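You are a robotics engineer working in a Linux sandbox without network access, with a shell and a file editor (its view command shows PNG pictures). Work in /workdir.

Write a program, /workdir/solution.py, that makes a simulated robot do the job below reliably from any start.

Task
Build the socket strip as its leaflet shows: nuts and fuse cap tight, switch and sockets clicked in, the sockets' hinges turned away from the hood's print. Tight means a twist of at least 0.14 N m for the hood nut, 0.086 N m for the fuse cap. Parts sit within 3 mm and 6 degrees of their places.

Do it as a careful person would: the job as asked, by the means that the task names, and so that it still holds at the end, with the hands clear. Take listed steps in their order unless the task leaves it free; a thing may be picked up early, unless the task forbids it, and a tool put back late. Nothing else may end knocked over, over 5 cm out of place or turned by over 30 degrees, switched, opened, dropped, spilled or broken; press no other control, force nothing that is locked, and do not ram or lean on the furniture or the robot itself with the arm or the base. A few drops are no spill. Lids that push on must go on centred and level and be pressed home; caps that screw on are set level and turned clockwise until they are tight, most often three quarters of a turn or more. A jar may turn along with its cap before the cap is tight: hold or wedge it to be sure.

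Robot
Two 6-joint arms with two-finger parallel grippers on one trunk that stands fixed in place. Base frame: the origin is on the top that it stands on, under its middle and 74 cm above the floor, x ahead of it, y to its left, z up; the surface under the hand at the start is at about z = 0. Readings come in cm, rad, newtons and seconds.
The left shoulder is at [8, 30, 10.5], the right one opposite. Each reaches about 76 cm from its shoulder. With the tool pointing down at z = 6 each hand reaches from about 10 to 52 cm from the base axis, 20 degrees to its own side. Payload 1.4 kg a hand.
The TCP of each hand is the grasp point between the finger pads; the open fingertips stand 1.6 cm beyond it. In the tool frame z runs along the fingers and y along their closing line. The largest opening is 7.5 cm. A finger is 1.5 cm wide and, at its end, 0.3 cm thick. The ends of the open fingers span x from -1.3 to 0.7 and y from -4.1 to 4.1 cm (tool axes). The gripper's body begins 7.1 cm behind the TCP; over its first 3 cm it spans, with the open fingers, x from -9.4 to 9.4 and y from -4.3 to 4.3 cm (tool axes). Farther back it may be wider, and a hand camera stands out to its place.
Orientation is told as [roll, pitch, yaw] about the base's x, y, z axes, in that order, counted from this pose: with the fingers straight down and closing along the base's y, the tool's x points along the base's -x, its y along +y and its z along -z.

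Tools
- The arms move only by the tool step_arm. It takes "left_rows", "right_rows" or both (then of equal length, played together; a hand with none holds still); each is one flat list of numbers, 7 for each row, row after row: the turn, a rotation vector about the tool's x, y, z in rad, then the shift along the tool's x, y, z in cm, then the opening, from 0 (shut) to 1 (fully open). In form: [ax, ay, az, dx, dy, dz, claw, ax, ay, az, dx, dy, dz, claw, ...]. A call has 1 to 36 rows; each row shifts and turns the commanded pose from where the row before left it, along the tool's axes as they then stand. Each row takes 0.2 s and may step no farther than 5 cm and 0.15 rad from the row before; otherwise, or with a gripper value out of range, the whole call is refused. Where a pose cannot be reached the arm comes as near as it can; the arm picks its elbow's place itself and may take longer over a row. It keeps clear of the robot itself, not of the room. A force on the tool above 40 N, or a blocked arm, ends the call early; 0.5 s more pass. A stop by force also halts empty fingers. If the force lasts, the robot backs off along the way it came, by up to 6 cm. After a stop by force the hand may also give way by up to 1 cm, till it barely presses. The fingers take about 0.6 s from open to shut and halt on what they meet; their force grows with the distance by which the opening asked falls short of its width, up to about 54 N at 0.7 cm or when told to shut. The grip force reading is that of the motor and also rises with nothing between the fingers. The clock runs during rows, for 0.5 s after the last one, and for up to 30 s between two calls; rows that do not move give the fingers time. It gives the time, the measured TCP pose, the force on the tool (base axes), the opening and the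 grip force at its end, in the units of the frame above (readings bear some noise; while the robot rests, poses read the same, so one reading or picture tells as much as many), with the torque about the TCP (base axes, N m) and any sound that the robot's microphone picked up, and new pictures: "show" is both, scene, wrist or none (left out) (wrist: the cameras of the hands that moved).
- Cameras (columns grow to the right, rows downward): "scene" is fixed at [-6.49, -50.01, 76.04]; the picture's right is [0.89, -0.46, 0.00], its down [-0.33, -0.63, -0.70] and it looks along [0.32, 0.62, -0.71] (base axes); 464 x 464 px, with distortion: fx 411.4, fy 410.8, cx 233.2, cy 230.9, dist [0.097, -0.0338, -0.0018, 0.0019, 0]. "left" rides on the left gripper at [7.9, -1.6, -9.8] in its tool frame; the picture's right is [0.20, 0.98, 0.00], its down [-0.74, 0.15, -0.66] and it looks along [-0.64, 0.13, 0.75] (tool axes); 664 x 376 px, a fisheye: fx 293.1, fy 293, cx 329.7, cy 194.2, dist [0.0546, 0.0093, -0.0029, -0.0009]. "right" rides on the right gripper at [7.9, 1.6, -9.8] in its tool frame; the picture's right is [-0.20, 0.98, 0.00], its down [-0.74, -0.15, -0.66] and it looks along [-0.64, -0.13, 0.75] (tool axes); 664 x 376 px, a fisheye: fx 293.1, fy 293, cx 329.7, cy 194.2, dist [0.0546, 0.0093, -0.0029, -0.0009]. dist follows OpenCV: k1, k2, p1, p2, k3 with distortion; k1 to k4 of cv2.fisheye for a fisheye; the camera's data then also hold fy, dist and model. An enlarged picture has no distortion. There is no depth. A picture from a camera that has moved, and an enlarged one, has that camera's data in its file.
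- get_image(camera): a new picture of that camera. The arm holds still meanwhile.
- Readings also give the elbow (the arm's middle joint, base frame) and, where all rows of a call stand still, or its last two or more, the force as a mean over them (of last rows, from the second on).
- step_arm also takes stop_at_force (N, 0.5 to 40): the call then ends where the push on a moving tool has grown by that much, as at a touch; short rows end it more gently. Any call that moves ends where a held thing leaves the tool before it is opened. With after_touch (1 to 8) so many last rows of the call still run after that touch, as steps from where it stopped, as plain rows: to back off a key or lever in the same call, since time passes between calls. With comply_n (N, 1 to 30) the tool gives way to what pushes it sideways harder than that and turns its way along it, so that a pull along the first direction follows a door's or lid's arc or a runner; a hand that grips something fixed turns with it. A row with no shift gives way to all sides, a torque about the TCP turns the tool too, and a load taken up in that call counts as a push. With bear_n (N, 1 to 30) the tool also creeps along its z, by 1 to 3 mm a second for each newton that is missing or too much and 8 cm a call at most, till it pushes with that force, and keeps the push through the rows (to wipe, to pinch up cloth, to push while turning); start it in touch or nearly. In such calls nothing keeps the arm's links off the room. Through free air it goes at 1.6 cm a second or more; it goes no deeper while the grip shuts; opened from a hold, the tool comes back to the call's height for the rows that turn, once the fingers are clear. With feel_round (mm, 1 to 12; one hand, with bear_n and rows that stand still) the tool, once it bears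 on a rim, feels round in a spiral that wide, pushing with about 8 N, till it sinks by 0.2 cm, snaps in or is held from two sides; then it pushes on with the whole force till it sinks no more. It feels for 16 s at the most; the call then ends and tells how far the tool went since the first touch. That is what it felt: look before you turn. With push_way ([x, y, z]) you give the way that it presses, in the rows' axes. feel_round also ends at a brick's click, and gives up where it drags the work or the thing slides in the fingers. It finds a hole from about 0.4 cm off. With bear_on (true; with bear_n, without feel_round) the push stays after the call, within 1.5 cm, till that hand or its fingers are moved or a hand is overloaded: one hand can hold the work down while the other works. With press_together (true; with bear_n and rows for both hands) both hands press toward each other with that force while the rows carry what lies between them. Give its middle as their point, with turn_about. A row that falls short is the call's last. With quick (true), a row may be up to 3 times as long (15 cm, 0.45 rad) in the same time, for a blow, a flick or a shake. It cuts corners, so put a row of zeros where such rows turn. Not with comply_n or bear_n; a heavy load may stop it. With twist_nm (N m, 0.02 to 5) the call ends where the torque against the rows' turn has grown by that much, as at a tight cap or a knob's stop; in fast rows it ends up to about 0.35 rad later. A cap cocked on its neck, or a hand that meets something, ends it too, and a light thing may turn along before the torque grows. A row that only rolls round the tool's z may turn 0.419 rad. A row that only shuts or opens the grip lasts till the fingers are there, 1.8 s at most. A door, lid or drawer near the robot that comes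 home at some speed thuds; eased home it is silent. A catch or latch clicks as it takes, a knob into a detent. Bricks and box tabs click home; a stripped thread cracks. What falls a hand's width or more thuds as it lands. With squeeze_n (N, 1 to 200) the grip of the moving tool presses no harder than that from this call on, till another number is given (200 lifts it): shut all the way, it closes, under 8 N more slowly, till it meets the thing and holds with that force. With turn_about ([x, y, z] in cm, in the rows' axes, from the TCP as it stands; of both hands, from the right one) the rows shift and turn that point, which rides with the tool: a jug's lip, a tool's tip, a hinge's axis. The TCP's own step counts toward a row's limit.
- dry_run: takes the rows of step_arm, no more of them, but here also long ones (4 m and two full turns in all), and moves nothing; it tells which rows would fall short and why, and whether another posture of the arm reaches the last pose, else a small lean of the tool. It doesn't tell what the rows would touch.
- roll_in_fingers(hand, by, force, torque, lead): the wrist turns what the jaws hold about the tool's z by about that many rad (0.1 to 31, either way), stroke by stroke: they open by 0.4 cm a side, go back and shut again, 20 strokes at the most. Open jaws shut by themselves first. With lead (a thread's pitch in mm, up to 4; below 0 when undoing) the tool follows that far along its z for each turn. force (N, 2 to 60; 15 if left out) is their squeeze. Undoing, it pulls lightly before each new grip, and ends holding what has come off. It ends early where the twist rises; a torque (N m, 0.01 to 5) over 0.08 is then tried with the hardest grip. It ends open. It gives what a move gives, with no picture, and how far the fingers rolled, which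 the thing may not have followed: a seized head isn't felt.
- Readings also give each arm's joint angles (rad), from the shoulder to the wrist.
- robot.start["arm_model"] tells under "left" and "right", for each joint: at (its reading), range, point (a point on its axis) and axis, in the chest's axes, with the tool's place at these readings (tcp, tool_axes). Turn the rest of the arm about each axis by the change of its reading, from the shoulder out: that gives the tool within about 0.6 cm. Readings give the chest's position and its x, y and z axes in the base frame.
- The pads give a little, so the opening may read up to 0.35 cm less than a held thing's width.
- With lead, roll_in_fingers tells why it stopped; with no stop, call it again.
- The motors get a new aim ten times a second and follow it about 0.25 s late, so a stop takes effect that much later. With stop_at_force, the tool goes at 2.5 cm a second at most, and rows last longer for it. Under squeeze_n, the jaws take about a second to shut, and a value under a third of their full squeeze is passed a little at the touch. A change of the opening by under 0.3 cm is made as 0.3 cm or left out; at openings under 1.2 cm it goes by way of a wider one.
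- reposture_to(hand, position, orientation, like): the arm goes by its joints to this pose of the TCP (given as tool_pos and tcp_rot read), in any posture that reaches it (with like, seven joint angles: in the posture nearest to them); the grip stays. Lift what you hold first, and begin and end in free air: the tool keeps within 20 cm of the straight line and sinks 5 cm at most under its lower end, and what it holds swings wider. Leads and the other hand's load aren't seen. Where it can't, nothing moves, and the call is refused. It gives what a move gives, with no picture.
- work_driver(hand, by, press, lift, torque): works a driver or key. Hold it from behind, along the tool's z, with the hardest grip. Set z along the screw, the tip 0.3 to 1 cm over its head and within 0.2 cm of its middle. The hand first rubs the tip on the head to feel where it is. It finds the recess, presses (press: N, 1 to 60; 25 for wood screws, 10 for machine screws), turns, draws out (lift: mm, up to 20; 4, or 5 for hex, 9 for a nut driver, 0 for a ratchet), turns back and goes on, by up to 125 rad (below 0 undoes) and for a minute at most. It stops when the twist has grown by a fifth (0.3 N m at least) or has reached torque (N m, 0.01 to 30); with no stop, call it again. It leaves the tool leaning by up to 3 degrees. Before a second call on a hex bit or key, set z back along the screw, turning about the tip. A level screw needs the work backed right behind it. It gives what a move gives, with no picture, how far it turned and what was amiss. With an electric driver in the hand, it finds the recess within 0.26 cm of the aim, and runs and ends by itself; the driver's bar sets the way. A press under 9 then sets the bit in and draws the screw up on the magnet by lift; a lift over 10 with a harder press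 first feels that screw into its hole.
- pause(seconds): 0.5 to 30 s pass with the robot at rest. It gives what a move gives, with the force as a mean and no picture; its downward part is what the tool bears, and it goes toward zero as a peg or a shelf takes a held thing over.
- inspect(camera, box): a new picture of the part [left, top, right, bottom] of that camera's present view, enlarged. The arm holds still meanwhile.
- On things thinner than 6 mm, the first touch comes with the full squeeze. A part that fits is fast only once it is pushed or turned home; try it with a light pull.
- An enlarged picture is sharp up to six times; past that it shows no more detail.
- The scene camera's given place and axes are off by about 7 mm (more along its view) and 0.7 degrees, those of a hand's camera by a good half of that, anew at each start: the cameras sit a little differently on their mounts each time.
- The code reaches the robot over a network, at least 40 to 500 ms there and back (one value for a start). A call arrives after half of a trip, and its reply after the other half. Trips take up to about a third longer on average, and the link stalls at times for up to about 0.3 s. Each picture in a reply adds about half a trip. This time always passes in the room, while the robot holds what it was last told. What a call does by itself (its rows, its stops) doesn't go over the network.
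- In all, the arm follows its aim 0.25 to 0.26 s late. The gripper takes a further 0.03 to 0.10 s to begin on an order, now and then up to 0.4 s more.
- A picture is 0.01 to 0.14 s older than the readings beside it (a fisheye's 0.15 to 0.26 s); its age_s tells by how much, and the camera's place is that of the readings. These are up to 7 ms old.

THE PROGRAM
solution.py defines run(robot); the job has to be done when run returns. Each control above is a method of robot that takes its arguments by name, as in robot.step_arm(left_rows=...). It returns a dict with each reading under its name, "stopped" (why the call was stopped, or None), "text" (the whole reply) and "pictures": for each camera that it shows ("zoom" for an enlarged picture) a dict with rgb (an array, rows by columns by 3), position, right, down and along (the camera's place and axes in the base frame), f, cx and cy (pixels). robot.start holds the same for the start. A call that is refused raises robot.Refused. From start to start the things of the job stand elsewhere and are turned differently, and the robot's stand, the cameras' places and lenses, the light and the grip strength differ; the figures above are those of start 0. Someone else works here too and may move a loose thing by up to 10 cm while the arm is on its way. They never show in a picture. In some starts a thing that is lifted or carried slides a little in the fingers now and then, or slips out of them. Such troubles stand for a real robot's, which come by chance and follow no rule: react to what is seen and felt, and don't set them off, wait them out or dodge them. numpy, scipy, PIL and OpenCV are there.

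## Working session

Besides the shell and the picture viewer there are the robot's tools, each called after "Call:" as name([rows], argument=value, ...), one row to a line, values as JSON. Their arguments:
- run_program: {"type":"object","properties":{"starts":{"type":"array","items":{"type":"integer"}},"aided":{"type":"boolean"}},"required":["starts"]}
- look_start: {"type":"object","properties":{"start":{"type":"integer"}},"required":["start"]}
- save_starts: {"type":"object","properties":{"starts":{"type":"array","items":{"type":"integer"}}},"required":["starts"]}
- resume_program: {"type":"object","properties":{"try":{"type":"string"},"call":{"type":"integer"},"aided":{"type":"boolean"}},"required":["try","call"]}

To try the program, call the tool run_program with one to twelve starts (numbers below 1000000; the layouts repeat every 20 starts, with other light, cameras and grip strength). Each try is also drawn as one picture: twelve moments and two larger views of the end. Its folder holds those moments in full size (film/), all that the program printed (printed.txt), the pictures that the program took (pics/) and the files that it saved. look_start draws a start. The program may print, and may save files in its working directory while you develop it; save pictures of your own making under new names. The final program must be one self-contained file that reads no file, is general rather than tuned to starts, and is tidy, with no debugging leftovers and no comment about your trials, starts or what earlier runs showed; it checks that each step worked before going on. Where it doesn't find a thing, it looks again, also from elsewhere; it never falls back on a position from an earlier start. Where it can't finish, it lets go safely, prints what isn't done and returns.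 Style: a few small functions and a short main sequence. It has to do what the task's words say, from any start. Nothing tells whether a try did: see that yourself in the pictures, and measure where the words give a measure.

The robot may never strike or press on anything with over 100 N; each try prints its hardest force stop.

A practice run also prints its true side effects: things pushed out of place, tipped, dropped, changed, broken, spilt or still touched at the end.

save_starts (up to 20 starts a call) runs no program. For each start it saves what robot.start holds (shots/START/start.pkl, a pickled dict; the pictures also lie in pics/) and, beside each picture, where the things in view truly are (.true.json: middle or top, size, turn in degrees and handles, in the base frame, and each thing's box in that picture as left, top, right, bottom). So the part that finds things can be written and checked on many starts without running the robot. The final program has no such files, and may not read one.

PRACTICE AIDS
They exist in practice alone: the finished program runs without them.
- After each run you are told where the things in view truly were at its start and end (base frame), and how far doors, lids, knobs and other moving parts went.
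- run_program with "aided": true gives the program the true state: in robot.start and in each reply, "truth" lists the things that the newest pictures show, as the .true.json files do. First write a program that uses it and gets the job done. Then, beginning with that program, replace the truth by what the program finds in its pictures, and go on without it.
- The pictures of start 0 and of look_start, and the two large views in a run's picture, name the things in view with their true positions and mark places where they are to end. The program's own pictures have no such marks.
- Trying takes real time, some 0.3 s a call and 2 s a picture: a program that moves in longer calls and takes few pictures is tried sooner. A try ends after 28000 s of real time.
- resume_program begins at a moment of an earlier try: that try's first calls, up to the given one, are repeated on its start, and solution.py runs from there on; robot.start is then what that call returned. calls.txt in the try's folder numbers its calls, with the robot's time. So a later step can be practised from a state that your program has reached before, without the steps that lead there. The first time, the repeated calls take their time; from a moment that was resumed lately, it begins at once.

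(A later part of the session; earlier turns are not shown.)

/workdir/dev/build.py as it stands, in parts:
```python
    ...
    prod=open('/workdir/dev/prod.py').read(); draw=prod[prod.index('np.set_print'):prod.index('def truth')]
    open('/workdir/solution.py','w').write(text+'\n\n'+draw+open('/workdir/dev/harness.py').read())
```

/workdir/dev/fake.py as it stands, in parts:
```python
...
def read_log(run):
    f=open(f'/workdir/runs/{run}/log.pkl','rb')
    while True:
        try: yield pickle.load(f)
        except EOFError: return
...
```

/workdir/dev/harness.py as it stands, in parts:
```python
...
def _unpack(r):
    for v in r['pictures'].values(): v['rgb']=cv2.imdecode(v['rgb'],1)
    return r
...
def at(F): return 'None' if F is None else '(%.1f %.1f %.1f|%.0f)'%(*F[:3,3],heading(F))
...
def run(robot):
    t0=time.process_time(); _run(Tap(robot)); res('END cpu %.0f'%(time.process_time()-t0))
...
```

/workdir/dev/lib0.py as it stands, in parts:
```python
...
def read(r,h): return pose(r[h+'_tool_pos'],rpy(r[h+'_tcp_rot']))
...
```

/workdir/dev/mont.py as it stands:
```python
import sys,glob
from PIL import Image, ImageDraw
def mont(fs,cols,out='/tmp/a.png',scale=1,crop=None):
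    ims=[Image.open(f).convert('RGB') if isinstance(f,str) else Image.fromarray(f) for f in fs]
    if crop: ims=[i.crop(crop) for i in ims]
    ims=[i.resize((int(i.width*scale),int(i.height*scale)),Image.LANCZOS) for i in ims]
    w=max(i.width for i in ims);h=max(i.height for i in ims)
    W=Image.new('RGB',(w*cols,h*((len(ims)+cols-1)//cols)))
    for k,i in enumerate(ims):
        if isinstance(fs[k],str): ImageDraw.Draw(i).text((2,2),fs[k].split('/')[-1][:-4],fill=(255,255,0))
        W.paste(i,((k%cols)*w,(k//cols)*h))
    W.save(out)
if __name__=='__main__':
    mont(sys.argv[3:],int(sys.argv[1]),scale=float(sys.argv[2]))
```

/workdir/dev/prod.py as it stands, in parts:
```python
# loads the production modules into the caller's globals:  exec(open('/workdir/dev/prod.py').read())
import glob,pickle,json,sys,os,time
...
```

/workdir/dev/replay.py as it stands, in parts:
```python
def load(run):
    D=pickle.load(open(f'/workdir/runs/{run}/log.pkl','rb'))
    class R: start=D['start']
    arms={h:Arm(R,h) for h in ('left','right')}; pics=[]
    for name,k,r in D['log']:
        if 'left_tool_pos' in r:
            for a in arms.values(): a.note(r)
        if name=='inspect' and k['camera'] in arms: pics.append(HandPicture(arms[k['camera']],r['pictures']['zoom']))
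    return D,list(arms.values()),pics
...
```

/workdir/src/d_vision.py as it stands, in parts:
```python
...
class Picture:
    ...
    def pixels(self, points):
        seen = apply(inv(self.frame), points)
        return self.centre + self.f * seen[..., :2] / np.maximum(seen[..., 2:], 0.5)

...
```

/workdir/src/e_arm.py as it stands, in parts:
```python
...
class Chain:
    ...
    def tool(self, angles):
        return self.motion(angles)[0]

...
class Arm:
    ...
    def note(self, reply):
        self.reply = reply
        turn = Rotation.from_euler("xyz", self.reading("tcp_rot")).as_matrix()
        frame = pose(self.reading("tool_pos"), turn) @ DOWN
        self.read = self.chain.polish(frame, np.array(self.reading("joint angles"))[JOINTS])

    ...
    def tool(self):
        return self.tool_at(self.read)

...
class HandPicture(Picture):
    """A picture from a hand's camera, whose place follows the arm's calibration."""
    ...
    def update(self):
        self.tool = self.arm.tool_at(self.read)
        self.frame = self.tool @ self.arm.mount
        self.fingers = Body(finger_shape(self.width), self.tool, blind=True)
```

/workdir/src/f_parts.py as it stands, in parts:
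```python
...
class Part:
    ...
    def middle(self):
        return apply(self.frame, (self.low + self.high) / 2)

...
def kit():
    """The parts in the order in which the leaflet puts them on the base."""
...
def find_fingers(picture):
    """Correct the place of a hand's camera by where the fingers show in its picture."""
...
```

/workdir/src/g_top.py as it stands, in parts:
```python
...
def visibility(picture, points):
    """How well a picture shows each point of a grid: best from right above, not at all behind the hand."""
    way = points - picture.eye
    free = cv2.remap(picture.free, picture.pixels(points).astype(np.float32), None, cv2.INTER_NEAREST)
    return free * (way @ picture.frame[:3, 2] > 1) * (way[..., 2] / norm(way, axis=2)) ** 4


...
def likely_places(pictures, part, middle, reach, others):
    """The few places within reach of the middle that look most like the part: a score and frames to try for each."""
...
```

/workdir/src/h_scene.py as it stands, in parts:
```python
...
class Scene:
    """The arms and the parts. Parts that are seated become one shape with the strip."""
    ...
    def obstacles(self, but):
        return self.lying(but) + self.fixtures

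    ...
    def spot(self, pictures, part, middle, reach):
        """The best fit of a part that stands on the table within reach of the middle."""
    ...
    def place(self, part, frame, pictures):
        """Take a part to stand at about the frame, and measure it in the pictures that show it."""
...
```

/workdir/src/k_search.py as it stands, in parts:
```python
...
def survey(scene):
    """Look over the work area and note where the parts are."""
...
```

```bash
cd /workdir && cut -c1-190 runs/035_start109/res.txt | sed -n '18,140p'
```

```text
[46 67s] place gland (44.6 60.9 0.0|127)
[46 67s] ==== CHECKPOINT brown bar
[47 67s] pick brown bar (35.5 61.9 0.0|108) left cost 4.6 yaw 0 tilt 0 lean 0 to (31.0 27.7 0.9|-96)
[55 88s]    grip off (+18 +1 +14|+0.1 +0.1 +0.2) w 0.51
[57 95s]   sight (-60 -56 +175|+0.1 +1.0 -0.4) base [ 0.3 -0.3] w 0.51
[61 109s]   seating (+5 -1 -10|-1.3 -1.0 -0.4) base [-0.1  0. ]
[61 109s] ==== CHECKPOINT green bar
[62 109s] pick green bar (12.5 49.3 0.0|80) left cost 0.7 yaw 0 tilt 0 lean 0 to (33.1 27.0 0.9|85)
[68 122s]    grip off (+11 +0 -14|+0.1 -0.4 +0.1) w 0.48
[70 126s]   sight (-8 -17 +148|-0.6 -1.1 +0.5) base [0.1 0.1] w 0.48
[74 140s]   seating (+18 +18 +31|+5.5 -2.0 +0.1) base [0.  0.1]
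[79 154s]   seating (-0 +15 -6|+5.1 -0.8 -0.1) base [-0.1 -0.1]
[79 154s] ==== CHECKPOINT blue bar
[80 154s] pick blue bar (29.6 52.0 0.0|4) left cost 4.4 yaw 0 tilt 0 lean 0 to (34.9 26.9 0.9|84)
[86 165s]    grip off (+2 -1 -9|+0.6 -0.9 +0.1) w 0.48
[88 169s]   sight (+24 -8 +123|+2.1 -1.0 +0.2) base [-0.3  0.1] w 0.48
[92 183s]   seating (+25 +24 +26|+2.5 -2.5 +1.5) base [-0.1  0.1]
[97 196s]   seating (+0 +9 +2|+3.2 -0.9 -0.0) base [-0.  -0.1]
[97 196s] ==== CHECKPOINT gland
[98 196s] pick gland (44.8 60.8 0.0|127) left cost 2.7 yaw 180 tilt 0 lean -8 to (34.4 46.2 2.1|-96)
[104 210s]    grip off (+3 +11 +7|+0.9 -0.9 +3.0) w 2.58
[106 216s]   sight (+16 +57 +301|+1.7 +0.1 +1.7) base [-0.4  0.2] w 2.58
[108 225s]     peck +11 -27 +167 F3
[109 225s]   sight (+0 -6 +165|-0.1 +0.1 -2.2) base [-0.1 -0. ] w 2.58
[111 234s]     peck -4 +19 +164 F4
[112 234s]   sight (-5 +7 +163|+0.5 +0.6 -0.1) base [ 0.1 -0. ] w 2.58
[114 244s]     peck -7 +1 +163 F3
[115 244s]   sight (-13 +24 +167|+0.7 -0.2 -0.0) base [-0.1 -0.1] w 2.58
[117 253s]     peck -11 +9 +96 F1
[118 253s]   sight (-5 -5 +90|+0.2 -0.4 -0.3) base [0.1 0.1] w 2.58
[119 257s]     peck -16 -7 +78 F3
[120 260s]     peck -18 -11 +76 F2
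[121 264s]     peck -12 -20 +71 F2
[122 267s]     peck -11 -12 +65 F2
[123 270s]     peck -20 -20 +60 F3
[124 273s]     peck -15 -23 +63 F3
[125 277s]     peck -16 -31 +60 F3
[126 280s]     peck -8 -24 +61 F2
[127 283s]     peck -16 -29 +61 F2
[128 286s]     peck -15 -32 +61 F3
[129 290s]     peck -11 -25 +59 F3
[130 293s]     peck -18 -32 +57 F3
[131 296s]     peck -12 -28 +57 F3
[132 300s]     peck -20 -34 +58 F4
[133 303s]     peck -12 -37 +59 F4
[134 306s]     peck -11 -26 +58 F5
[135 309s]     peck -23 -35 +56 F4
[135 309s] FAILURE the gland sticks in its seat
[136 311s] SEARCH base
[145 327s] place base (20.0 17.5 0.0|-156)
[148 334s]   sight (+16 +20 +278|-0.2 +0.2 -0.1) base [0.  0.1] w 2.28
[150 344s]     peck +16 -3 +183 F4
[152 344s]   sight (+23 -1 +183|+0.6 +0.0 +0.0) base [0.1 0.1] w 2.28
[154 354s]     peck +6 -8 +199 F3
[156 354s]   sight (+10 +4 +201|-0.3 +0.5 -0.4) base [0.  0.1] w 2.28
[158 364s]     peck +13 +11 +198 F4
[160 364s]   sight (+11 +6 +199|+1.1 -0.6 +0.4) base [-0.  0.] w 2.28
[162 374s]     peck +10 +4 +188 F6
[164 374s]   sight (+15 +10 +189|-0.1 -0.2 -0.5) base [0.1 0. ] w 2.28
[166 384s]     peck +0 +5 +201 F4
[168 384s]   sight (+0 +6 +201|+1.0 +0.2 +0.1) base [-0.  0.] w 2.28
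[170 394s]     peck +13 -21 +188 F4
[172 394s]   sight (+3 +7 +152|-0.2 +11.1 -1.3) base [0.  0.1] w 2.28
[174 404s]     peck +21 -19 +153 F1
[175 404s]   sight (+8 +5 +149|+0.4 -2.0 -0.2) base [-0.2  0.2] w 2.28
[177 414s]     peck +1 +3 +146 F4
[178 414s]   sight (+10 +4 +151|-0.4 +1.1 -0.1) base [ 0.1 -0. ] w 2.28
[178 414s] FAILURE the gland does not enter its seat
[179 416s] SEARCH base
[182 419s] place base (17.9 16.7 0.0|-155)
[184 425s] FAILURE the strip is not where it was
[184 425s] SEARCH base
[187 429s] place base (19.7 17.7 0.0|-155)
[190 435s]   sight (+37 +24 +271|-0.5 +0.4 -0.3) base [0.1 0.3] w 2.28
[192 444s]     peck +17 -15 +140 F2
[193 444s]   sight (+9 -15 +138|-0.1 -1.4 -0.2) base [-0.  0.] w 2.28
[194 448s]     peck +6 -8 +135 F4
[195 452s]     peck -2 -10 +134 F4
[196 455s]     peck -5 -17 +133 F6
[197 458s]     peck +7 +0 +136 F4
[198 461s]     peck -6 -19 +134 F5
[199 465s]     peck +5 -14 +135 F5
[200 468s]     peck +7 -10 +137 F2
[201 471s]     peck +7 -20 +135 F4
[202 474s]     peck +18 -10 +136 F4
[203 478s]     peck +7 -10 +132 F4
[204 481s]     peck +7 -23 +134 F5
[205 484s]     peck +12 -5 +137 F3
[206 488s]     peck +2 -26 +132 F4
[206 488s] FAILURE the gland sticks in its seat
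[207 490s] SEARCH base
[210 493s] place base (12.6 14.3 0.0|-154)
[212 499s] FAILURE the strip is not where it was
[212 499s] SEARCH base
[218 510s] place base (19.3 17.2 0.0|-154)
[220 518s]   sight (+81 +50 +282|+0.0 +0.5 -1.1) base [0.4 0.6] w 2.28
[222 528s]     peck +27 -9 +140 F2
[223 528s]   sight (+12 -14 +141|+0.1 -0.5 +0.2) base [-0.1 -0. ] w 2.28
[224 531s]     peck +11 -11 +139 F3
[225 535s]     peck +7 -14 +139 F3
[226 538s]     peck -0 -16 +136 F5
[227 541s]     peck +9 -10 +144 F4
[228 544s]     peck +7 -14 +140 F4
[229 548s]     peck +14 -11 +140 F5
[230 551s]     peck +14 -5 +145 F3
[231 554s]     peck +4 -23 +141 F3
[232 558s]     peck +14 -14 +141 F3
[233 561s]     peck +12 -5 +141 F2
[234 564s]     peck +6 -13 +139 F5
[235 568s]     peck +5 +9 +146 F6
[236 571s]     peck +6 -24 +137 F3
[236 571s] FAILURE the gland sticks in its seat
[237 573s] SEARCH base
[240 576s] place base (18.6 17.1 0.0|-154)
[242 582s] FAILURE the strip is not where it was
[242 582s] SEARCH base
[245 586s] place base (19.4 17.5 0.0|-154)
[248 592s]   sight (+1 +24 +281|-0.2 +0.4 -0.5) base [0.  0.3] w 2.28
[250 602s]     peck +28 -13 +142 F1
[251 602s]   sight (+11 -13 +139|+0.4 -0.7 -0.0) base [-0.1 -0. ] w 2.28
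[252 606s]     peck +11 -8 +137 F4
[253 609s]     peck -0 -11 +134 F6
[254 612s]     peck +1 -13 +136 F3
```

```bash
cd /workdir/runs && sed -n '/^\[107\]/,/^\[135\]/p' 035_start101/trace.txt | cut -c1-200; python3 ../dev/mont.py 3 0.75 035_start101/fit0109.jpg 035_start101/fit0118.jpg 035_start101/fit0124.jpg 035_start101/fit0126.jpg 035_start109/fit0106.jpg 035_start109/fit0118.jpg
```

```text
[107] dry_run {'left_rows': 11} t None None F None w None every row is in reach
[107] RES pick gland (21.4 7.3 0.0|93) left cost 0.7 yaw 180 tilt 0 lean 0 to (33.0 30.8 2.1|-88)
[108] step_arm {'left_rows': 13} t 212.3 [22.12, 4.83, 4.95] F [1.5, 0.0, 4.2] w 2.16 
[109]   fit gland q=0.22 n=263 d=[ 0.35  0.26 -0.55] [ 0.1 -0.7  1.9]
[109]   spot gland q=0.00 n=0 None
[109] RES SEARCH gland
[110] dry_run {'left_rows': 5} t None None F None w None every row is in reach
[111] step_arm {'left_rows': 7} t 215.1 [22.55, 4.73, 13.08] F [-1.4, 1.7, -5.0] w 2.18 
[112]   spot gland q=0.41 n=74 (14.9 11.0 0.0|-179)
[113] dry_run {'left_rows': 6} t None None F None w None every row is in reach
[114] step_arm {'left_rows': 15} t 220.3 [22.36, 5.04, 13.65] F [1.0, -2.6, 0.8] w 7.45 
[115]   spot gland q=0.77 n=45 (20.8 7.6 0.1|93)
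[115] RES place gland (20.8 7.6 0.0|93)
[115] RES    elsewhere
[116] dry_run {'left_rows': 9} t None None F None w None every row is in reach
[116] RES pick gland (20.8 7.6 0.0|93) left cost 0.7 yaw 180 tilt 0 lean 0 to (33.0 30.8 2.1|-88)
[117] step_arm {'left_rows': 17} t 225.7 [21.56, 5.16, 4.8] F [0.6, 0.9, 1.8] w 4.07 
[118]   fit gland q=0.76 n=283 d=[-0.07 -0.16  0.18] [ 1.5 -0.4 -0.2]
[118]   spot gland q=0.78 n=284 (21.0 7.5 0.2|93)
[118]   fit gland q=0.76 n=283 d=[-0.07 -0.16  0.18] [ 1.5 -0.4 -0.2]
[119] step_arm {'left_rows': 1} t 227.2 [21.63, 5.0, 2.49] F [-0.1, -0.7, 1.6] w 4.07 
[120] step_arm {'left_rows': 9} t 229.7 [21.59, 4.99, 2.45] F [1.0, -1.1, 1.8] w 4.07 
[121] step_arm {'left_rows': 9} t 232.1 [21.6, 5.0, 2.48] F [1.4, -0.4, 0.7] w 4.07 
[122] step_arm {'left_rows': 1, 'squeeze_n': 45} t 233.4 [21.6, 5.0, 2.48] F [-0.1, 0.3, -0.3] w 2.63 
[123] step_arm {'left_rows': 8} t 235.7 [21.86, 5.13, 9.23] F [-1.5, 0.0, -1.4] w 2.63 
[124]   fit gland q=0.95 n=263 d=[-0.03  0.02  0.05] [0.5 0.4 0. ]
[124] RES    grip off (-3 +2 +17|+0.5 +0.4 +0.0) w 2.63
[125] step_arm {'left_rows': 30} t 242.7 [33.03, 32.19, 4.81] F [0.5, -0.9, 1.9] w 2.63 
[126]   fit base q=0.05 n=891 d=[-0.9  -1.47 -0.01] [-0.3  0.1 -1.7]
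[126] RES FAILURE the strip is not where it was
[126] RES SEARCH base
[127] dry_run {'left_rows': 7} t None None F None w None every row is in reach
[128] step_arm {'left_rows': 10} t 246.4 [34.0, 15.32, 14.41] F [-4.0, 2.7, -3.4] w 2.63 
[129]   spot base q=0.09 n=1022 (29.5 22.8 0.0|93)
[130] dry_run {'left_rows': 6} t None None F None w None every row is in reach
[131] step_arm {'left_rows': 15} t 253.1 [34.13, 15.6, 14.36] F [-3.3, 2.1, -2.4] w 2.63 
[132]   spot base q=0.05 n=1291 (29.3 7.6 -0.0|-88)
[133] dry_run {'left_rows': 7} t None None F None w None every row is in reach
[134] step_arm {'left_rows': 18} t 260.3 [34.38, 15.06, 14.46] F [2.2, -1.1, 1.5] w 2.63 
[135]   spot base q=0.06 n=1263 (30.6 2.1 -0.8|89)
```

View /tmp/a.png

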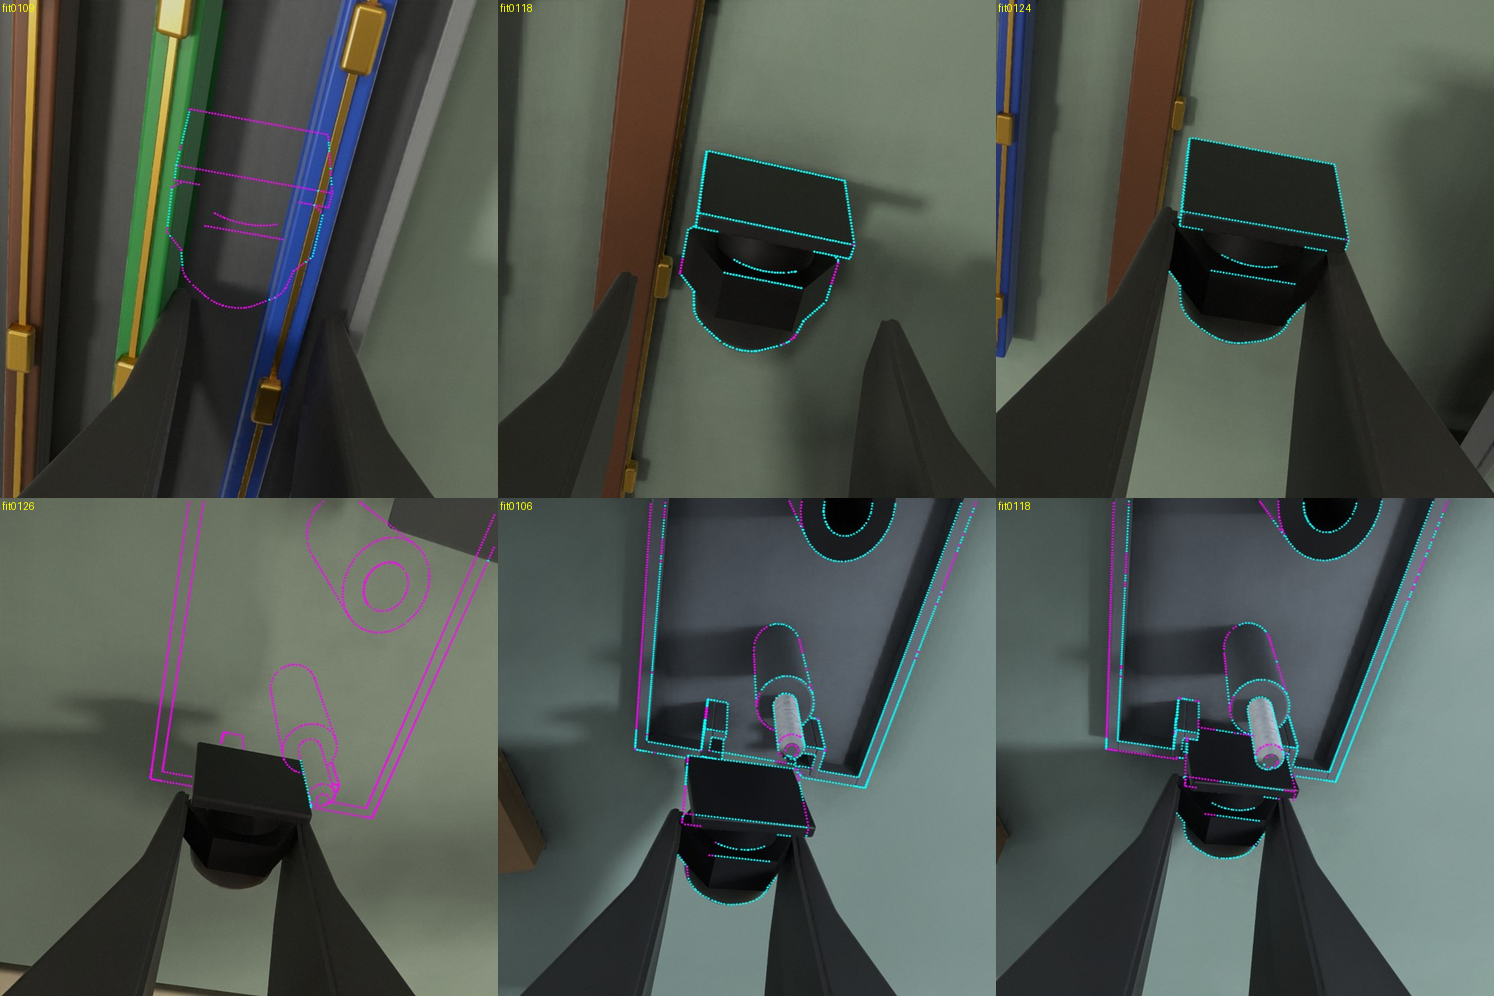

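```bash
cd /workdir/runs && for s in 105 104 112 119; do echo == $s; grep -h "spot leaflet" 035_start$s/trace.txt; grep -v "peck\|place \(socket\|switch\|cap\|nut\|holder\|hood\)" 035_start$s/res.txt | cut -c1-200 | head -52; done
```

```text
== 105
[15]   spot leaflet q=0.66 n=349 (52.8 10.9 0.2|-3)
[3 4s] fingers left True (+15 +28 -28|-0.2 +0.2 +0.1)
[6 8s] fingers right True (+45 -42 -86|-0.3 -0.4 -0.4)
[15 19s] place base (32.4 12.3 0.0|-99)
[48 73s] place base (32.7 12.3 0.0|-96)
[48 73s] place block (28.6 43.5 0.0|63)
[48 73s] place brown bar (27.2 35.3 0.0|22)
[48 73s] place green bar (53.3 38.0 0.0|92)
[48 73s] place gland (16.9 7.8 0.0|150)
[48 73s] ==== CHECKPOINT brown bar
[50 86s] pick brown bar (27.3 35.3 0.0|22) left cost 4.3 yaw 0 tilt 0 lean 0 to (30.3 8.4 0.9|-96)
[57 97s]    grip off (-11 -1 +25|-0.0 +0.1 -0.3) w 0.49
[59 103s]   sight (-57 +28 +139|+0.4 +1.5 -0.1) base [-0.2 -0.1] w 0.49
[63 118s]   seating (+24 -7 +42|-4.0 -3.3 -0.4) base [-0.  0.]
[68 132s]   seating (-1 -7 +15|-3.5 -1.0 -0.3) base [0.1 0. ]
[68 132s] ==== CHECKPOINT green bar
[69 132s] pick green bar (53.3 38.0 0.0|92) left cost 9.7 yaw 0 tilt 0 lean 8 to (32.0 8.2 0.9|-96)
[71 143s] place green bar (53.4 32.4 0.0|92)
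[71 143s]    elsewhere
[71 143s] FAILURE no hand can take the green bar
[73 147s] SEARCH base
[76 151s] place base (31.9 12.4 0.0|-96)
[76 151s] FAILURE no hand can take the green bar
[76 151s] SEARCH base
[79 156s] place base (31.9 12.4 0.0|-96)
[79 156s] FAILURE no hand can take the green bar
[79 156s] SEARCH base
[82 161s] place base (31.9 12.4 0.0|-96)
[82 161s] FAILURE no hand can take the green bar
[82 161s] SEARCH base
[85 166s] place base (31.9 12.4 0.0|-96)
[85 166s] FAILURE no hand can take the green bar
[85 166s] FAILURE the green bar could not be fitted
[86 172s] END cpu 28
== 104
[15]   spot leaflet q=0.42 n=284 (53.8 12.0 0.8|0)
[3 3s] fingers left True (+6 +40 +38|-0.1 +0.0 +0.2)
[6 7s] fingers right True (+10 +10 +2|-0.2 +0.1 -0.3)
[15 15s] place base (31.7 21.7 0.0|-102)
[48 59s] place base (31.8 21.8 0.0|-103)
[48 59s] place block (52.0 25.8 0.0|-65)
[48 59s] place brown bar (28.0 44.5 0.0|176)
[48 59s] place green bar (52.9 39.7 0.0|87)
[48 59s] place blue bar (28.2 40.2 0.0|1)
[48 59s] place gland (48.8 44.6 0.0|21)
[48 59s] ==== CHECKPOINT brown bar
[50 72s] pick brown bar (27.9 44.6 0.0|176) left cost 4.4 yaw 180 tilt 0 lean 0 to (28.8 18.4 0.9|77)
[57 82s]    grip off (-2 +1 +8|+0.2 +0.3 -0.2) w 0.5
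[59 86s]   sight (+18 -31 +177|-0.8 -0.9 -1.8) base [-0.2 -0. ] w 0.5
[63 100s]   seating (-39 -6 +41|-5.3 +2.9 +0.1) base [0.1 0.1]
[68 114s]   seating (-3 -4 +12|-5.7 +1.4 -0.4) base [0.1 0.2]
[73 127s]   seating (-5 -5 +3|-5.4 +1.5 -0.3) base [0.1 0.2]
[78 140s]   seating (-7 -4 +10|-5.3 +1.1 -0.3) base [0.1 0.3]
[78 140s] ==== CHECKPOINT green bar
[79 140s] pick green bar (52.8 40.0 0.0|88) left cost 7.9 yaw 180 tilt -15 lean -8 to (25.0 28.7 0.0|-90)
[85 151s]    grip off (+3 -5 -14|-2.1 +1.2 -0.2) w 0.5
[91 163s] pick green bar (25.1 28.7 0.0|-90) left cost 0.7 yaw 0 tilt 0 lean 0 to (31.0 18.6 0.9|-102)
[99 180s]    grip off (-5 -0 +1|+0.1 -0.7 -0.3) w 0.5
[101 182s]   sight (+11 +96 +156|+3.1 -0.3 +1.1) base [-0.3  0. ] w 0.5
[105 196s]   seating (+27 -4 +30|-2.2 -2.3 -0.1) base [ 0.1 -0. ]
[110 209s]   seating (-2 -3 -3|-1.7 -0.1 -0.0) base [0.1 0.1]
[110 209s] ==== CHECKPOINT blue bar
[111 209s] pick blue bar (28.0 40.3 0.0|2) left cost 4.3 yaw 0 tilt 0 lean 0 to (32.8 18.3 0.9|-103)
[113 216s] place blue bar (28.8 40.9 0.0|2)
[113 216s]    elsewhere
[114 216s] pick blue bar (28.8 40.9 0.0|2) left cost 4.3 yaw 0 tilt 0 lean 0 to (32.8 18.3 0.9|-103)
[120 224s]    grip off (+26 +0 -0|+0.3 -0.5 -0.1) w 0.5
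[122 229s]   sight (-9 +12 +150|+1.3 +0.5 +0.2) base [ 0.2 -0.1] w 0.5
[126 243s]   seating (+26 +10 +38|+3.9 -3.1 +0.0) base [ 0.1 -0. ]
[131 257s]   seating (-3 +11 +8|+4.1 -0.6 +0.0) base [0.1 0.1]
[131 257s] ==== CHECKPOINT gland
[132 257s] pick gland (48.3 44.4 0.0|22) left cost 12.1 yaw 0 tilt 10 lean -16 to (33.0 44.8 0.0|30)
[139 272s]    grip off (-15 +7 -11|+0.0 -0.4 +0.6) w 2.39
[145 282s] pick gland (33.1 44.8 0.0|30) left cost 1.8 yaw 0 tilt 0 lean 0 to (35.6 37.4 2.1|-103)
[151 289s]    grip off (+8 +2 -6|+0.5 +0.1 -0.1) w 2.64
[153 295s]   sight (+63 +30 +264|-0.3 -0.8 +1.9) base [-0.5  0.6] w 2.64
[156 304s]   sight (-1 +3 +104|-0.4 +0.4 -0.1) base [ 0. -0.] w 2.64
[162 315s]   seating (+6 +7 -9|+1.3 -2.1 +1.0) base [-0.  -0.1]
[162 315s] ==== CHECKPOINT block
[163 315s] pick block (51.7 25.8 0.0|-65) left cost 9.5 yaw 90 tilt 20 lean 8 to (37.0 11.3 0.0|-120)
[165 323s] place block (52.8 26.0 0.0|-63)
[165 323s]    elsewhere
[165 323s] FAILURE no hand can take the block
[166 326s] SEARCH base
[169 329s] place base (31.1 23.0 0.0|-105)
[169 329s] FAILURE no hand can take the block
[169 329s] SEARCH base
[172 334s] place base (31.1 23.1 0.0|-105)
== 112
[15]   spot leaflet q=0.39 n=187 (59.5 25.9 -0.6|-2)
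[3 3s] fingers left True (-29 +11 +33|-0.1 +0.3 +0.2)
[6 7s] fingers right True (-48 -17 -13|+0.3 +0.0 -0.1)
[15 16s] place base (32.7 29.7 0.0|106)
[45 54s] place base (31.2 28.4 0.0|107)
[45 54s] place block (29.9 51.2 0.0|32)
[45 54s] place brown bar (28.1 55.6 0.0|0)
[45 54s] place green bar (41.8 60.5 0.0|174)
[45 54s] place blue bar (16.5 53.1 0.0|110)
[45 54s] ==== CHECKPOINT brown bar
[46 54s] pick brown bar (28.3 55.6 0.0|1) left cost 5.7 yaw 0 tilt 0 lean 0 to (32.0 33.0 0.9|-73)
[52 70s]    grip off (-10 +5 -47|+0.6 -0.5 +0.1) w 0.49
[54 74s]   sight (+18 +135 +135|+0.7 +1.5 +0.0) base [-0.8 -0. ] w 0.49
[58 88s]   seating (+26 -3 +21|-4.4 -2.8 -0.2) base [-0. -0.]
[63 101s]   seating (+2 -1 -1|-2.4 -1.6 -0.4) base [-0.   0.2]
[68 114s]   seating (+1 +0 -8|-2.4 -1.1 -0.3) base [-0.   0.2]
[68 114s] ==== CHECKPOINT green bar
[69 114s] pick green bar (41.9 60.0 0.0|174) left cost 0.9 yaw 180 tilt 0 lean 0 to (29.1 32.9 0.9|107)
[76 126s]    grip off (-5 +0 +6|-0.2 +0.8 -0.2) w 0.49
[78 130s]   sight (-2 +18 +162|-1.0 -0.6 +0.6) base [0.3 0.1] w 0.49
[82 144s]   seating (-29 +5 +26|-0.7 +2.8 -0.2) base [0. 0.]
[87 158s]   seating (-7 +6 +3|+0.4 +0.8 -0.1) base [-0.1  0.1]
[87 158s] ==== CHECKPOINT blue bar
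[88 158s] pick blue bar (16.4 52.5 0.0|110) left cost 4.2 yaw 0 tilt 0 lean 0 to (27.3 32.5 0.9|-72)
[94 171s]    grip off (-6 +3 -13|-0.0 -0.4 +0.1) w 0.49
[96 178s]   sight (-28 -17 +170|-1.2 +0.6 +0.5) base [ 0.  -0.2] w 0.49
[100 192s]   seating (+33 +9 +34|+1.1 -3.1 -0.1) base [-0.2  0.1]
[105 206s]   seating (+10 +4 +6|+0.3 -1.3 -0.4) base [-0.1  0.3]
[105 206s] ==== CHECKPOINT gland
[105 206s] SEARCH gland
[108 210s] place gland (30.4 43.2 0.0|11)
[108 210s] FAILURE no hand can take the gland
[108 210s] SEARCH base
[111 214s] place base (31.7 29.3 0.0|105)
[111 214s] FAILURE no hand can take the gland
[111 214s] SEARCH base
[114 219s] place base (31.7 29.5 0.0|105)
[115 219s] pick gland (30.4 43.2 0.0|11) left cost 22.3 yaw 0 tilt -15 lean 16 to (23.0 49.5 0.0|150)
[117 226s] SEARCH gland
[155 287s] place gland (54.2 18.9 0.0|121)
[155 287s]    elsewhere
[156 287s] pick gland (54.2 18.9 0.0|121) left cost 2.7 yaw 180 tilt 0 lean -8 to (35.7 15.0 2.1|105)
[157 294s]    ! stops so far: 1, the hardest at 44 N | stopped in row 24 (left hand): the force on the tool passed its limit at 44 N (the readings are from after the stop); the commanded pose is now t
[158 295s] FAILURE the arm was stopped on its way
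[159 296s] SEARCH base
[174 324s] place base (29.5 37.1 0.0|105)
[175 324s] pick gland (54.2 18.9 0.0|121) left cost 2.7 yaw 180 tilt 0 lean -8 to (33.3 22.6 2.1|105)
[176 330s]    ! stops so far: 2, the hardest at 58 N | stopped in row 14 (left hand): the force on the tool passed its limit at 58 N (the readings are from after the stop); the commanded pose is now t
[177 330s] FAILURE the arm was stopped on its way
[178 331s] SEARCH base
[181 334s] place base (25.7 27.9 0.0|105)
[182 334s] pick gland (54.2 18.9 0.0|121) left cost 2.7 yaw 180 tilt 0 lean -8 to (29.6 13.4 2.1|105)
[184 339s] SEARCH gland
== 119
[16]   spot leaflet q=0.54 n=311 (50.1 7.1 0.6|1)
[3 4s] fingers left True (+7 +12 +70|+0.0 +0.2 +0.0)
[6 8s] fingers right True (+23 -0 +25|+0.7 +0.3 +0.2)
[16 21s] place base (27.3 7.0 0.0|-91)
[46 66s] place base (27.1 6.5 0.0|-89)
[46 66s] place block (17.5 0.3 0.0|44)
[46 66s] place brown bar (23.1 31.0 0.0|177)
[46 66s] place green bar (26.1 35.3 0.0|-0)
[46 66s] place blue bar (4.5 16.2 0.0|154)
[46 66s] place gland (44.0 3.3 0.0|-160)
[46 66s] ==== CHECKPOINT brown bar
[49 78s] pick brown bar (23.2 30.9 0.0|177) left cost 8.0 yaw 180 tilt 0 lean -8 to (24.8 2.4 0.9|90)
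[56 90s]    grip off (+0 -4 -15|-0.6 -1.0 -0.0) w 0.51
[58 94s]   sight (+62 -41 +117|-0.3 -0.8 +1.1) base [-0.2 -0.3] w 0.51
[62 109s]   seating (+6 -1 +16|-6.2 +0.4 -0.3) base [ 0.  -0.1]
[62 109s] ==== CHECKPOINT green bar
[63 109s] pick green bar (26.1 35.2 0.0|-1) left cost 0.7 yaw 0 tilt 0 lean 0 to (26.5 2.0 0.9|-91)
[70 123s]    grip off (+5 -1 +11|-0.1 +0.1 -0.4) w 0.51
[72 128s]   sight (-12 +22 +135|-0.2 +0.2 +0.5) base [-0.2  0. ] w 0.51
[76 142s]   seating (+31 +4 +32|-2.5 -2.8 -0.0) base [-0.1 -0. ]
[81 157s]   seating (+1 -5 +13|-3.4 -1.1 -0.2) base [-0.   0.1]
[81 157s] ==== CHECKPOINT blue bar
[82 157s] pick blue bar (4.7 16.5 0.0|154) left cost 5.1 yaw 180 tilt 0 lean 0 to (28.1 2.1 0.9|89)
[88 168s]    grip off (-6 -1 +12|+0.0 -0.8 -0.2) w 0.51
[90 172s]   sight (+38 +41 +120|-1.6 -1.7 -0.0) base [ 0.3 -0.1] w 0.51
[94 187s]   seating (-23 +4 +33|-1.3 +2.6 +0.0) base [0.1 0. ]
[99 201s]   seating (+0 +2 +1|+0.5 +0.4 +0.1) base [-0.1  0.3]
[99 201s] ==== CHECKPOINT gland
[100 201s] pick gland (44.0 3.4 0.0|-159) left cost 4.5 yaw 180 tilt 10 lean 0 to (31.0 28.6 0.0|180)
[105 216s] FAILURE the left hand does not get to its grip
[106 218s] SEARCH base
[109 222s] place base (25.6 6.4 0.0|-93)
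[111 229s] pick gland (44.6 3.6 0.0|-160) right cost 5.7 yaw 180 tilt 20 lean 0 to (29.0 -15.6 0.0|-150)
[118 242s]    grip off (-11 -21 -19|-0.3 +0.5 +0.1) w 2.61
[125 255s] pick gland (29.1 -15.5 0.0|-150) left cost 2.6 yaw 0 tilt 0 lean -8 to (26.4 21.4 2.1|-93)
[131 267s]    grip off (+14 +2 +6|-0.4 -0.4 +0.6) w 2.61
[133 271s]   sight (+48 +7 +288|+0.0 -0.1 -0.4) base [0.2 0.1] w 2.61
[136 281s]   sight (-7 +9 +95|-1.1 +0.2 +0.4) base [-0.1  0. ] w 2.61
[150 330s] FAILURE the gland sticks in its seat
[152 333s] SEARCH base
[160 345s]    ! heard: thud | stopped in row 9 (left hand): the held thing left the tool; the commanded pose is now the measured one
[161 346s] FAILURE the arm was stopped on its way
[161 346s] SEARCH base
[200 433s] place base (34.9 -5.1 0.0|-37)
[202 439s] pick gland (26.2 7.2 0.0|28) left cost 2.8 yaw 0 tilt 0 lean 0 to (22.9 3.9 2.1|-37)
[204 442s] SEARCH gland
[214 464s] place gland (21.7 3.7 0.0|-37)
[214 464s]    elsewhere
[216 471s] pick gland (21.7 3.7 0.0|-37) left cost 0.9 yaw 0 tilt 0 lean 0 to (23.6 4.0 2.1|-37)
[223 484s]    grip off (-12 +1 +42|+0.3 -1.1 -0.3) w 2.65
[225 486s] FAILURE the strip is not where it was
[225 486s] SEARCH base
[243 522s] place base (33.9 -5.0 0.0|-36)
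```

```bash
cd /workdir/runs && grep "^\[71\]" 035_start105/trace.txt | cut -c1-150;  grep "^\[165\]" 035_start104/trace.txt | cut -c1-150; grep "^\[\(102\|104\|105\)\]" 035_start119/trace.txt | cut -c1-150; python3 ../dev/mont.py 3 0.75 035_start105/fit0071.jpg 035_start104/fit0165.jpg 035_start119/fit0102.jpg 035_start119/fit0133.jpg 035_start119/fit0136.jpg 035_start104/fit0139.jpg
```

```text
[71]   fit green bar q=0.73 n=537 d=[ 0.06  0.09 -0.14] [ 0.5  0.2 -0. ]
[71]   spot green bar q=0.75 n=746 (53.4 32.4 -0.1|92)
[71] RES place green bar (53.4 32.4 0.0|92)
[71] RES    elsewhere
[71] RES FAILURE no hand can take the green bar
[165]   fit block q=0.50 n=350 d=[ 0.36 -0.11  0.01] [ 0.7 -0.1  1.5]
[165]   spot block q=0.80 n=226 (52.9 26.0 -0.0|-63)
[165] RES place block (52.8 26.0 0.0|-63)
[165] RES    elsewhere
[165] RES FAILURE no hand can take the block
[102]   fit gland q=0.78 n=275 d=[-0.76  0.07  0.07] [ 0.4  0.8 -0.1]
[102]   spot gland q=0.78 n=277 (44.8 3.6 0.1|-159)
[102]   fit gland q=0.78 n=275 d=[-0.76  0.07  0.07] [ 0.4  0.8 -0.1]
[104] step_arm {'left_rows': 9} t 213.9 [45.41, 3.35, 3.41] F [-0.9, -1.2, 2.0] w 4.13 
[105] step_arm {'left_rows': 9} t 216.4 [45.37, 3.38, 3.45] F [-1.9, -0.7, 4.0] w 4.13 
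[105] RES FAILURE the left hand does not get to its grip
```

View /tmp/a.png

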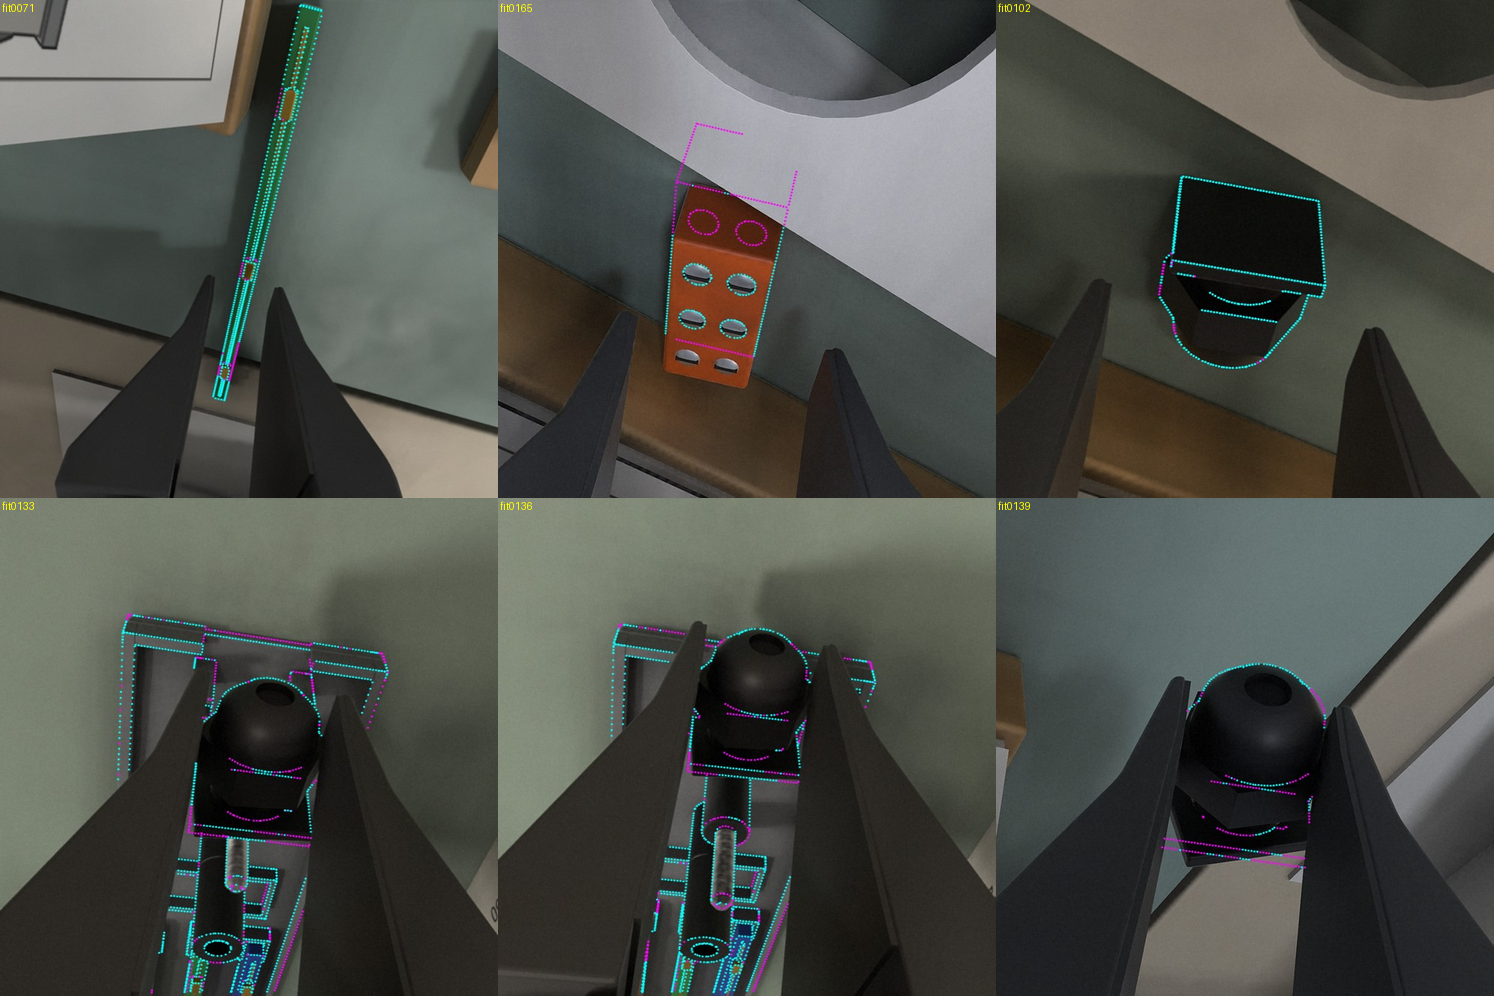

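```bash
cd /workdir
cat > dev/survey.py <<'EOF'
# offline: recorded surveys
exec(open('/workdir/dev/prod.py').read()); exec(open('/workdir/dev/harness.py').read()); exec(open('/workdir/dev/fake.py').read())
def load_pictures(run,last=50):
    """scene and the wide pictures of a recorded run up to a call"""
    if run.startswith('013'):
        D=pickle.load(open(f'/workdir/runs/{run}/log.pkl','rb')); start=D['start']; log=[(0,*e) for e in D['log']]
    else:
        log=read_log(run); start=_unpack(next(log)); log=((n,nm,k,_unpack(r)) for n,nm,k,r in itertools.takewhile(lambda e:e[0]<=last,log) if not isinstance(r,str))
    class R: pass
    R.start=start; scene=Scene(R); arms={a.hand:a for a in scene.arms}; pics=[]
    for n,name,k,r in log:
        if 'left_tool_pos' in r:
            for a in arms.values(): a.note(r)
        if name=='inspect' and k['camera'] in arms: pics.append(HandPicture(arms[k['camera']],r['pictures']['zoom'])); pics[-1].n=n
    for a in scene.arms:
        z=[p for p in pics if p.arm is a]; p=max(z,key=lambda p:p.f) if run.startswith('013') else z[0]; find_fingers(p); pics.remove(p)
    for p in pics: p.update()
    return scene,pics
def topview(pics,z,x0,x1,y0,y1,s=8):
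    X,Y=np.meshgrid(np.arange(x1,x0,-1/s),np.arange(y1,y0,-1/s),indexing='ij'); P=np.stack([X,Y,np.full_like(X,z)],-1)
    best=np.zeros(X.shape); out=np.zeros((*X.shape,3),np.uint8)
    for p in pics:
        w=visibility(p,P); c=cv2.remap(p.rgb,p.pixels(P).astype(np.float32),None,cv2.INTER_LINEAR); out[w>best]=c[w>best]; best=np.maximum(best,w)
    im=out; ov=im.copy()
    for x in range(int(np.ceil(x0/10))*10,int(x1),10): cv2.line(ov,(0,int((x1-x)*s)),(9999,int((x1-x)*s)),(255,0,0)); cv2.putText(im,str(x),(2,int((x1-x)*s)-2),0,.45,(255,255,0))
    for y in range(int(np.ceil(y0/10))*10,int(y1),10): cv2.line(ov,(int((y1-y)*s),0),(int((y1-y)*s),9999),(255,0,0)); cv2.putText(im,str(y),(int((y1-y)*s)+2,12),0,.45,(255,255,0))
    return cv2.addWeighted(im,.7,ov,.3,0)
EOF
cat > /tmp/t1.py <<'EOF'
exec(open('/workdir/dev/survey.py').read())
ims=[]
for s in (101,104,105,109,112,119):
    scene,pics=load_pictures(f'035_start{s}',48 if s in(101,104,105) else 46)
    fit=best(scene.spot([p],scene.strip,p.tool[:3,3],22) for p in pics[:3]); scene.place(scene.strip,fit.frame,pics)
    fit=scene.spot(pics,scene.kit[5],scene.strip.middle,25); scene.place(scene.kit[5],fit.frame,pics)
    L=scene.leaflet; pl=likely_places(pics,L,scene.strip.middle[:2]+(22,0),15,scene.obstacles(L))
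    fit=scene.spot(pics,L,scene.strip.middle+(22,0,0),15)
    print(s,len(pics),at(scene.strip.frame),[(round(sc,2),at(f[0]),at(f[1])) for sc,f in pl],at(fit.frame),round(fit.quality,2))
    y=scene.strip.frame[1,3]; ims.append(topview(pics,1.4,0,66,y-42,y+46,6))
cv2.imwrite('/tmp/a.png',np.vstack([np.hstack([i[:390,:525] for i in ims[k:k+3]]) for k in (0,3)])[...,::-1])
EOF
OMP_NUM_THREADS=1 python3 /tmp/t1.py
```

```text
101 12 (33.9 15.4 0.0|-88) [(np.float32(0.52), '(54.5 11.6 0.0|0)', '(56.5 11.6 0.0|180)'), (np.float32(0.37), '(54.5 22.9 0.0|0)', '(56.5 22.9 0.0|180)')] (54.6 11.8 -0.1|-1) 0.75
104 12 (31.8 21.8 0.0|-103) [(np.float32(0.37), '(54.7 26.4 0.0|0)', '(56.7 26.4 0.0|180)'), (np.float32(0.33), '(54.7 15.0 0.0|0)', '(56.7 15.0 0.0|180)')] (55.3 25.7 -0.7|-1) 0.65
105 12 (32.7 12.3 0.0|-96) [(np.float32(0.56), '(54.6 11.5 0.0|0)', '(56.6 11.5 0.0|180)'), (np.float32(0.42), '(54.3 22.9 0.0|0)', '(56.3 22.9 0.0|180)'), (np.float32(0.41), '(54.6 0.2 0.0|0)', '(56.6 0.2 0.0|180)')] (54.2 11.7 1.0|0) 0.74
109 12 (33.2 31.5 0.0|-96) [(np.float32(0.43), '(53.7 31.1 0.0|0)', '(55.7 31.1 0.0|180)'), (np.float32(0.34), '(53.7 19.7 0.0|0)', '(55.7 19.7 0.0|180)'), (np.float32(0.33), '(56.1 42.3 0.0|177)', '(54.1 42.4 0.0|-3)')] (54.0 31.1 -0.4|-1) 0.66
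112 12 (31.2 28.4 0.0|107) [(np.float32(0.1), '(54.8 31.2 0.0|3)', '(56.8 31.3 0.0|-177)'), (np.float32(0.1), '(55.5 18.9 0.0|3)', '(57.5 19.0 0.0|-177)')] (55.2 31.7 0.2|1) 0.62
119 12 (27.1 6.5 0.0|-89) [(np.float32(0.62), '(49.7 7.1 0.0|0)', '(51.7 7.1 0.0|180)'), (np.float32(0.48), '(50.0 -4.3 0.0|0)', '(52.0 -4.3 0.0|180)'), (np.float32(0.41), '(49.7 18.4 0.0|0)', '(51.7 18.4 0.0|180)')] (50.2 7.3 -0.4|0) 0.7
```

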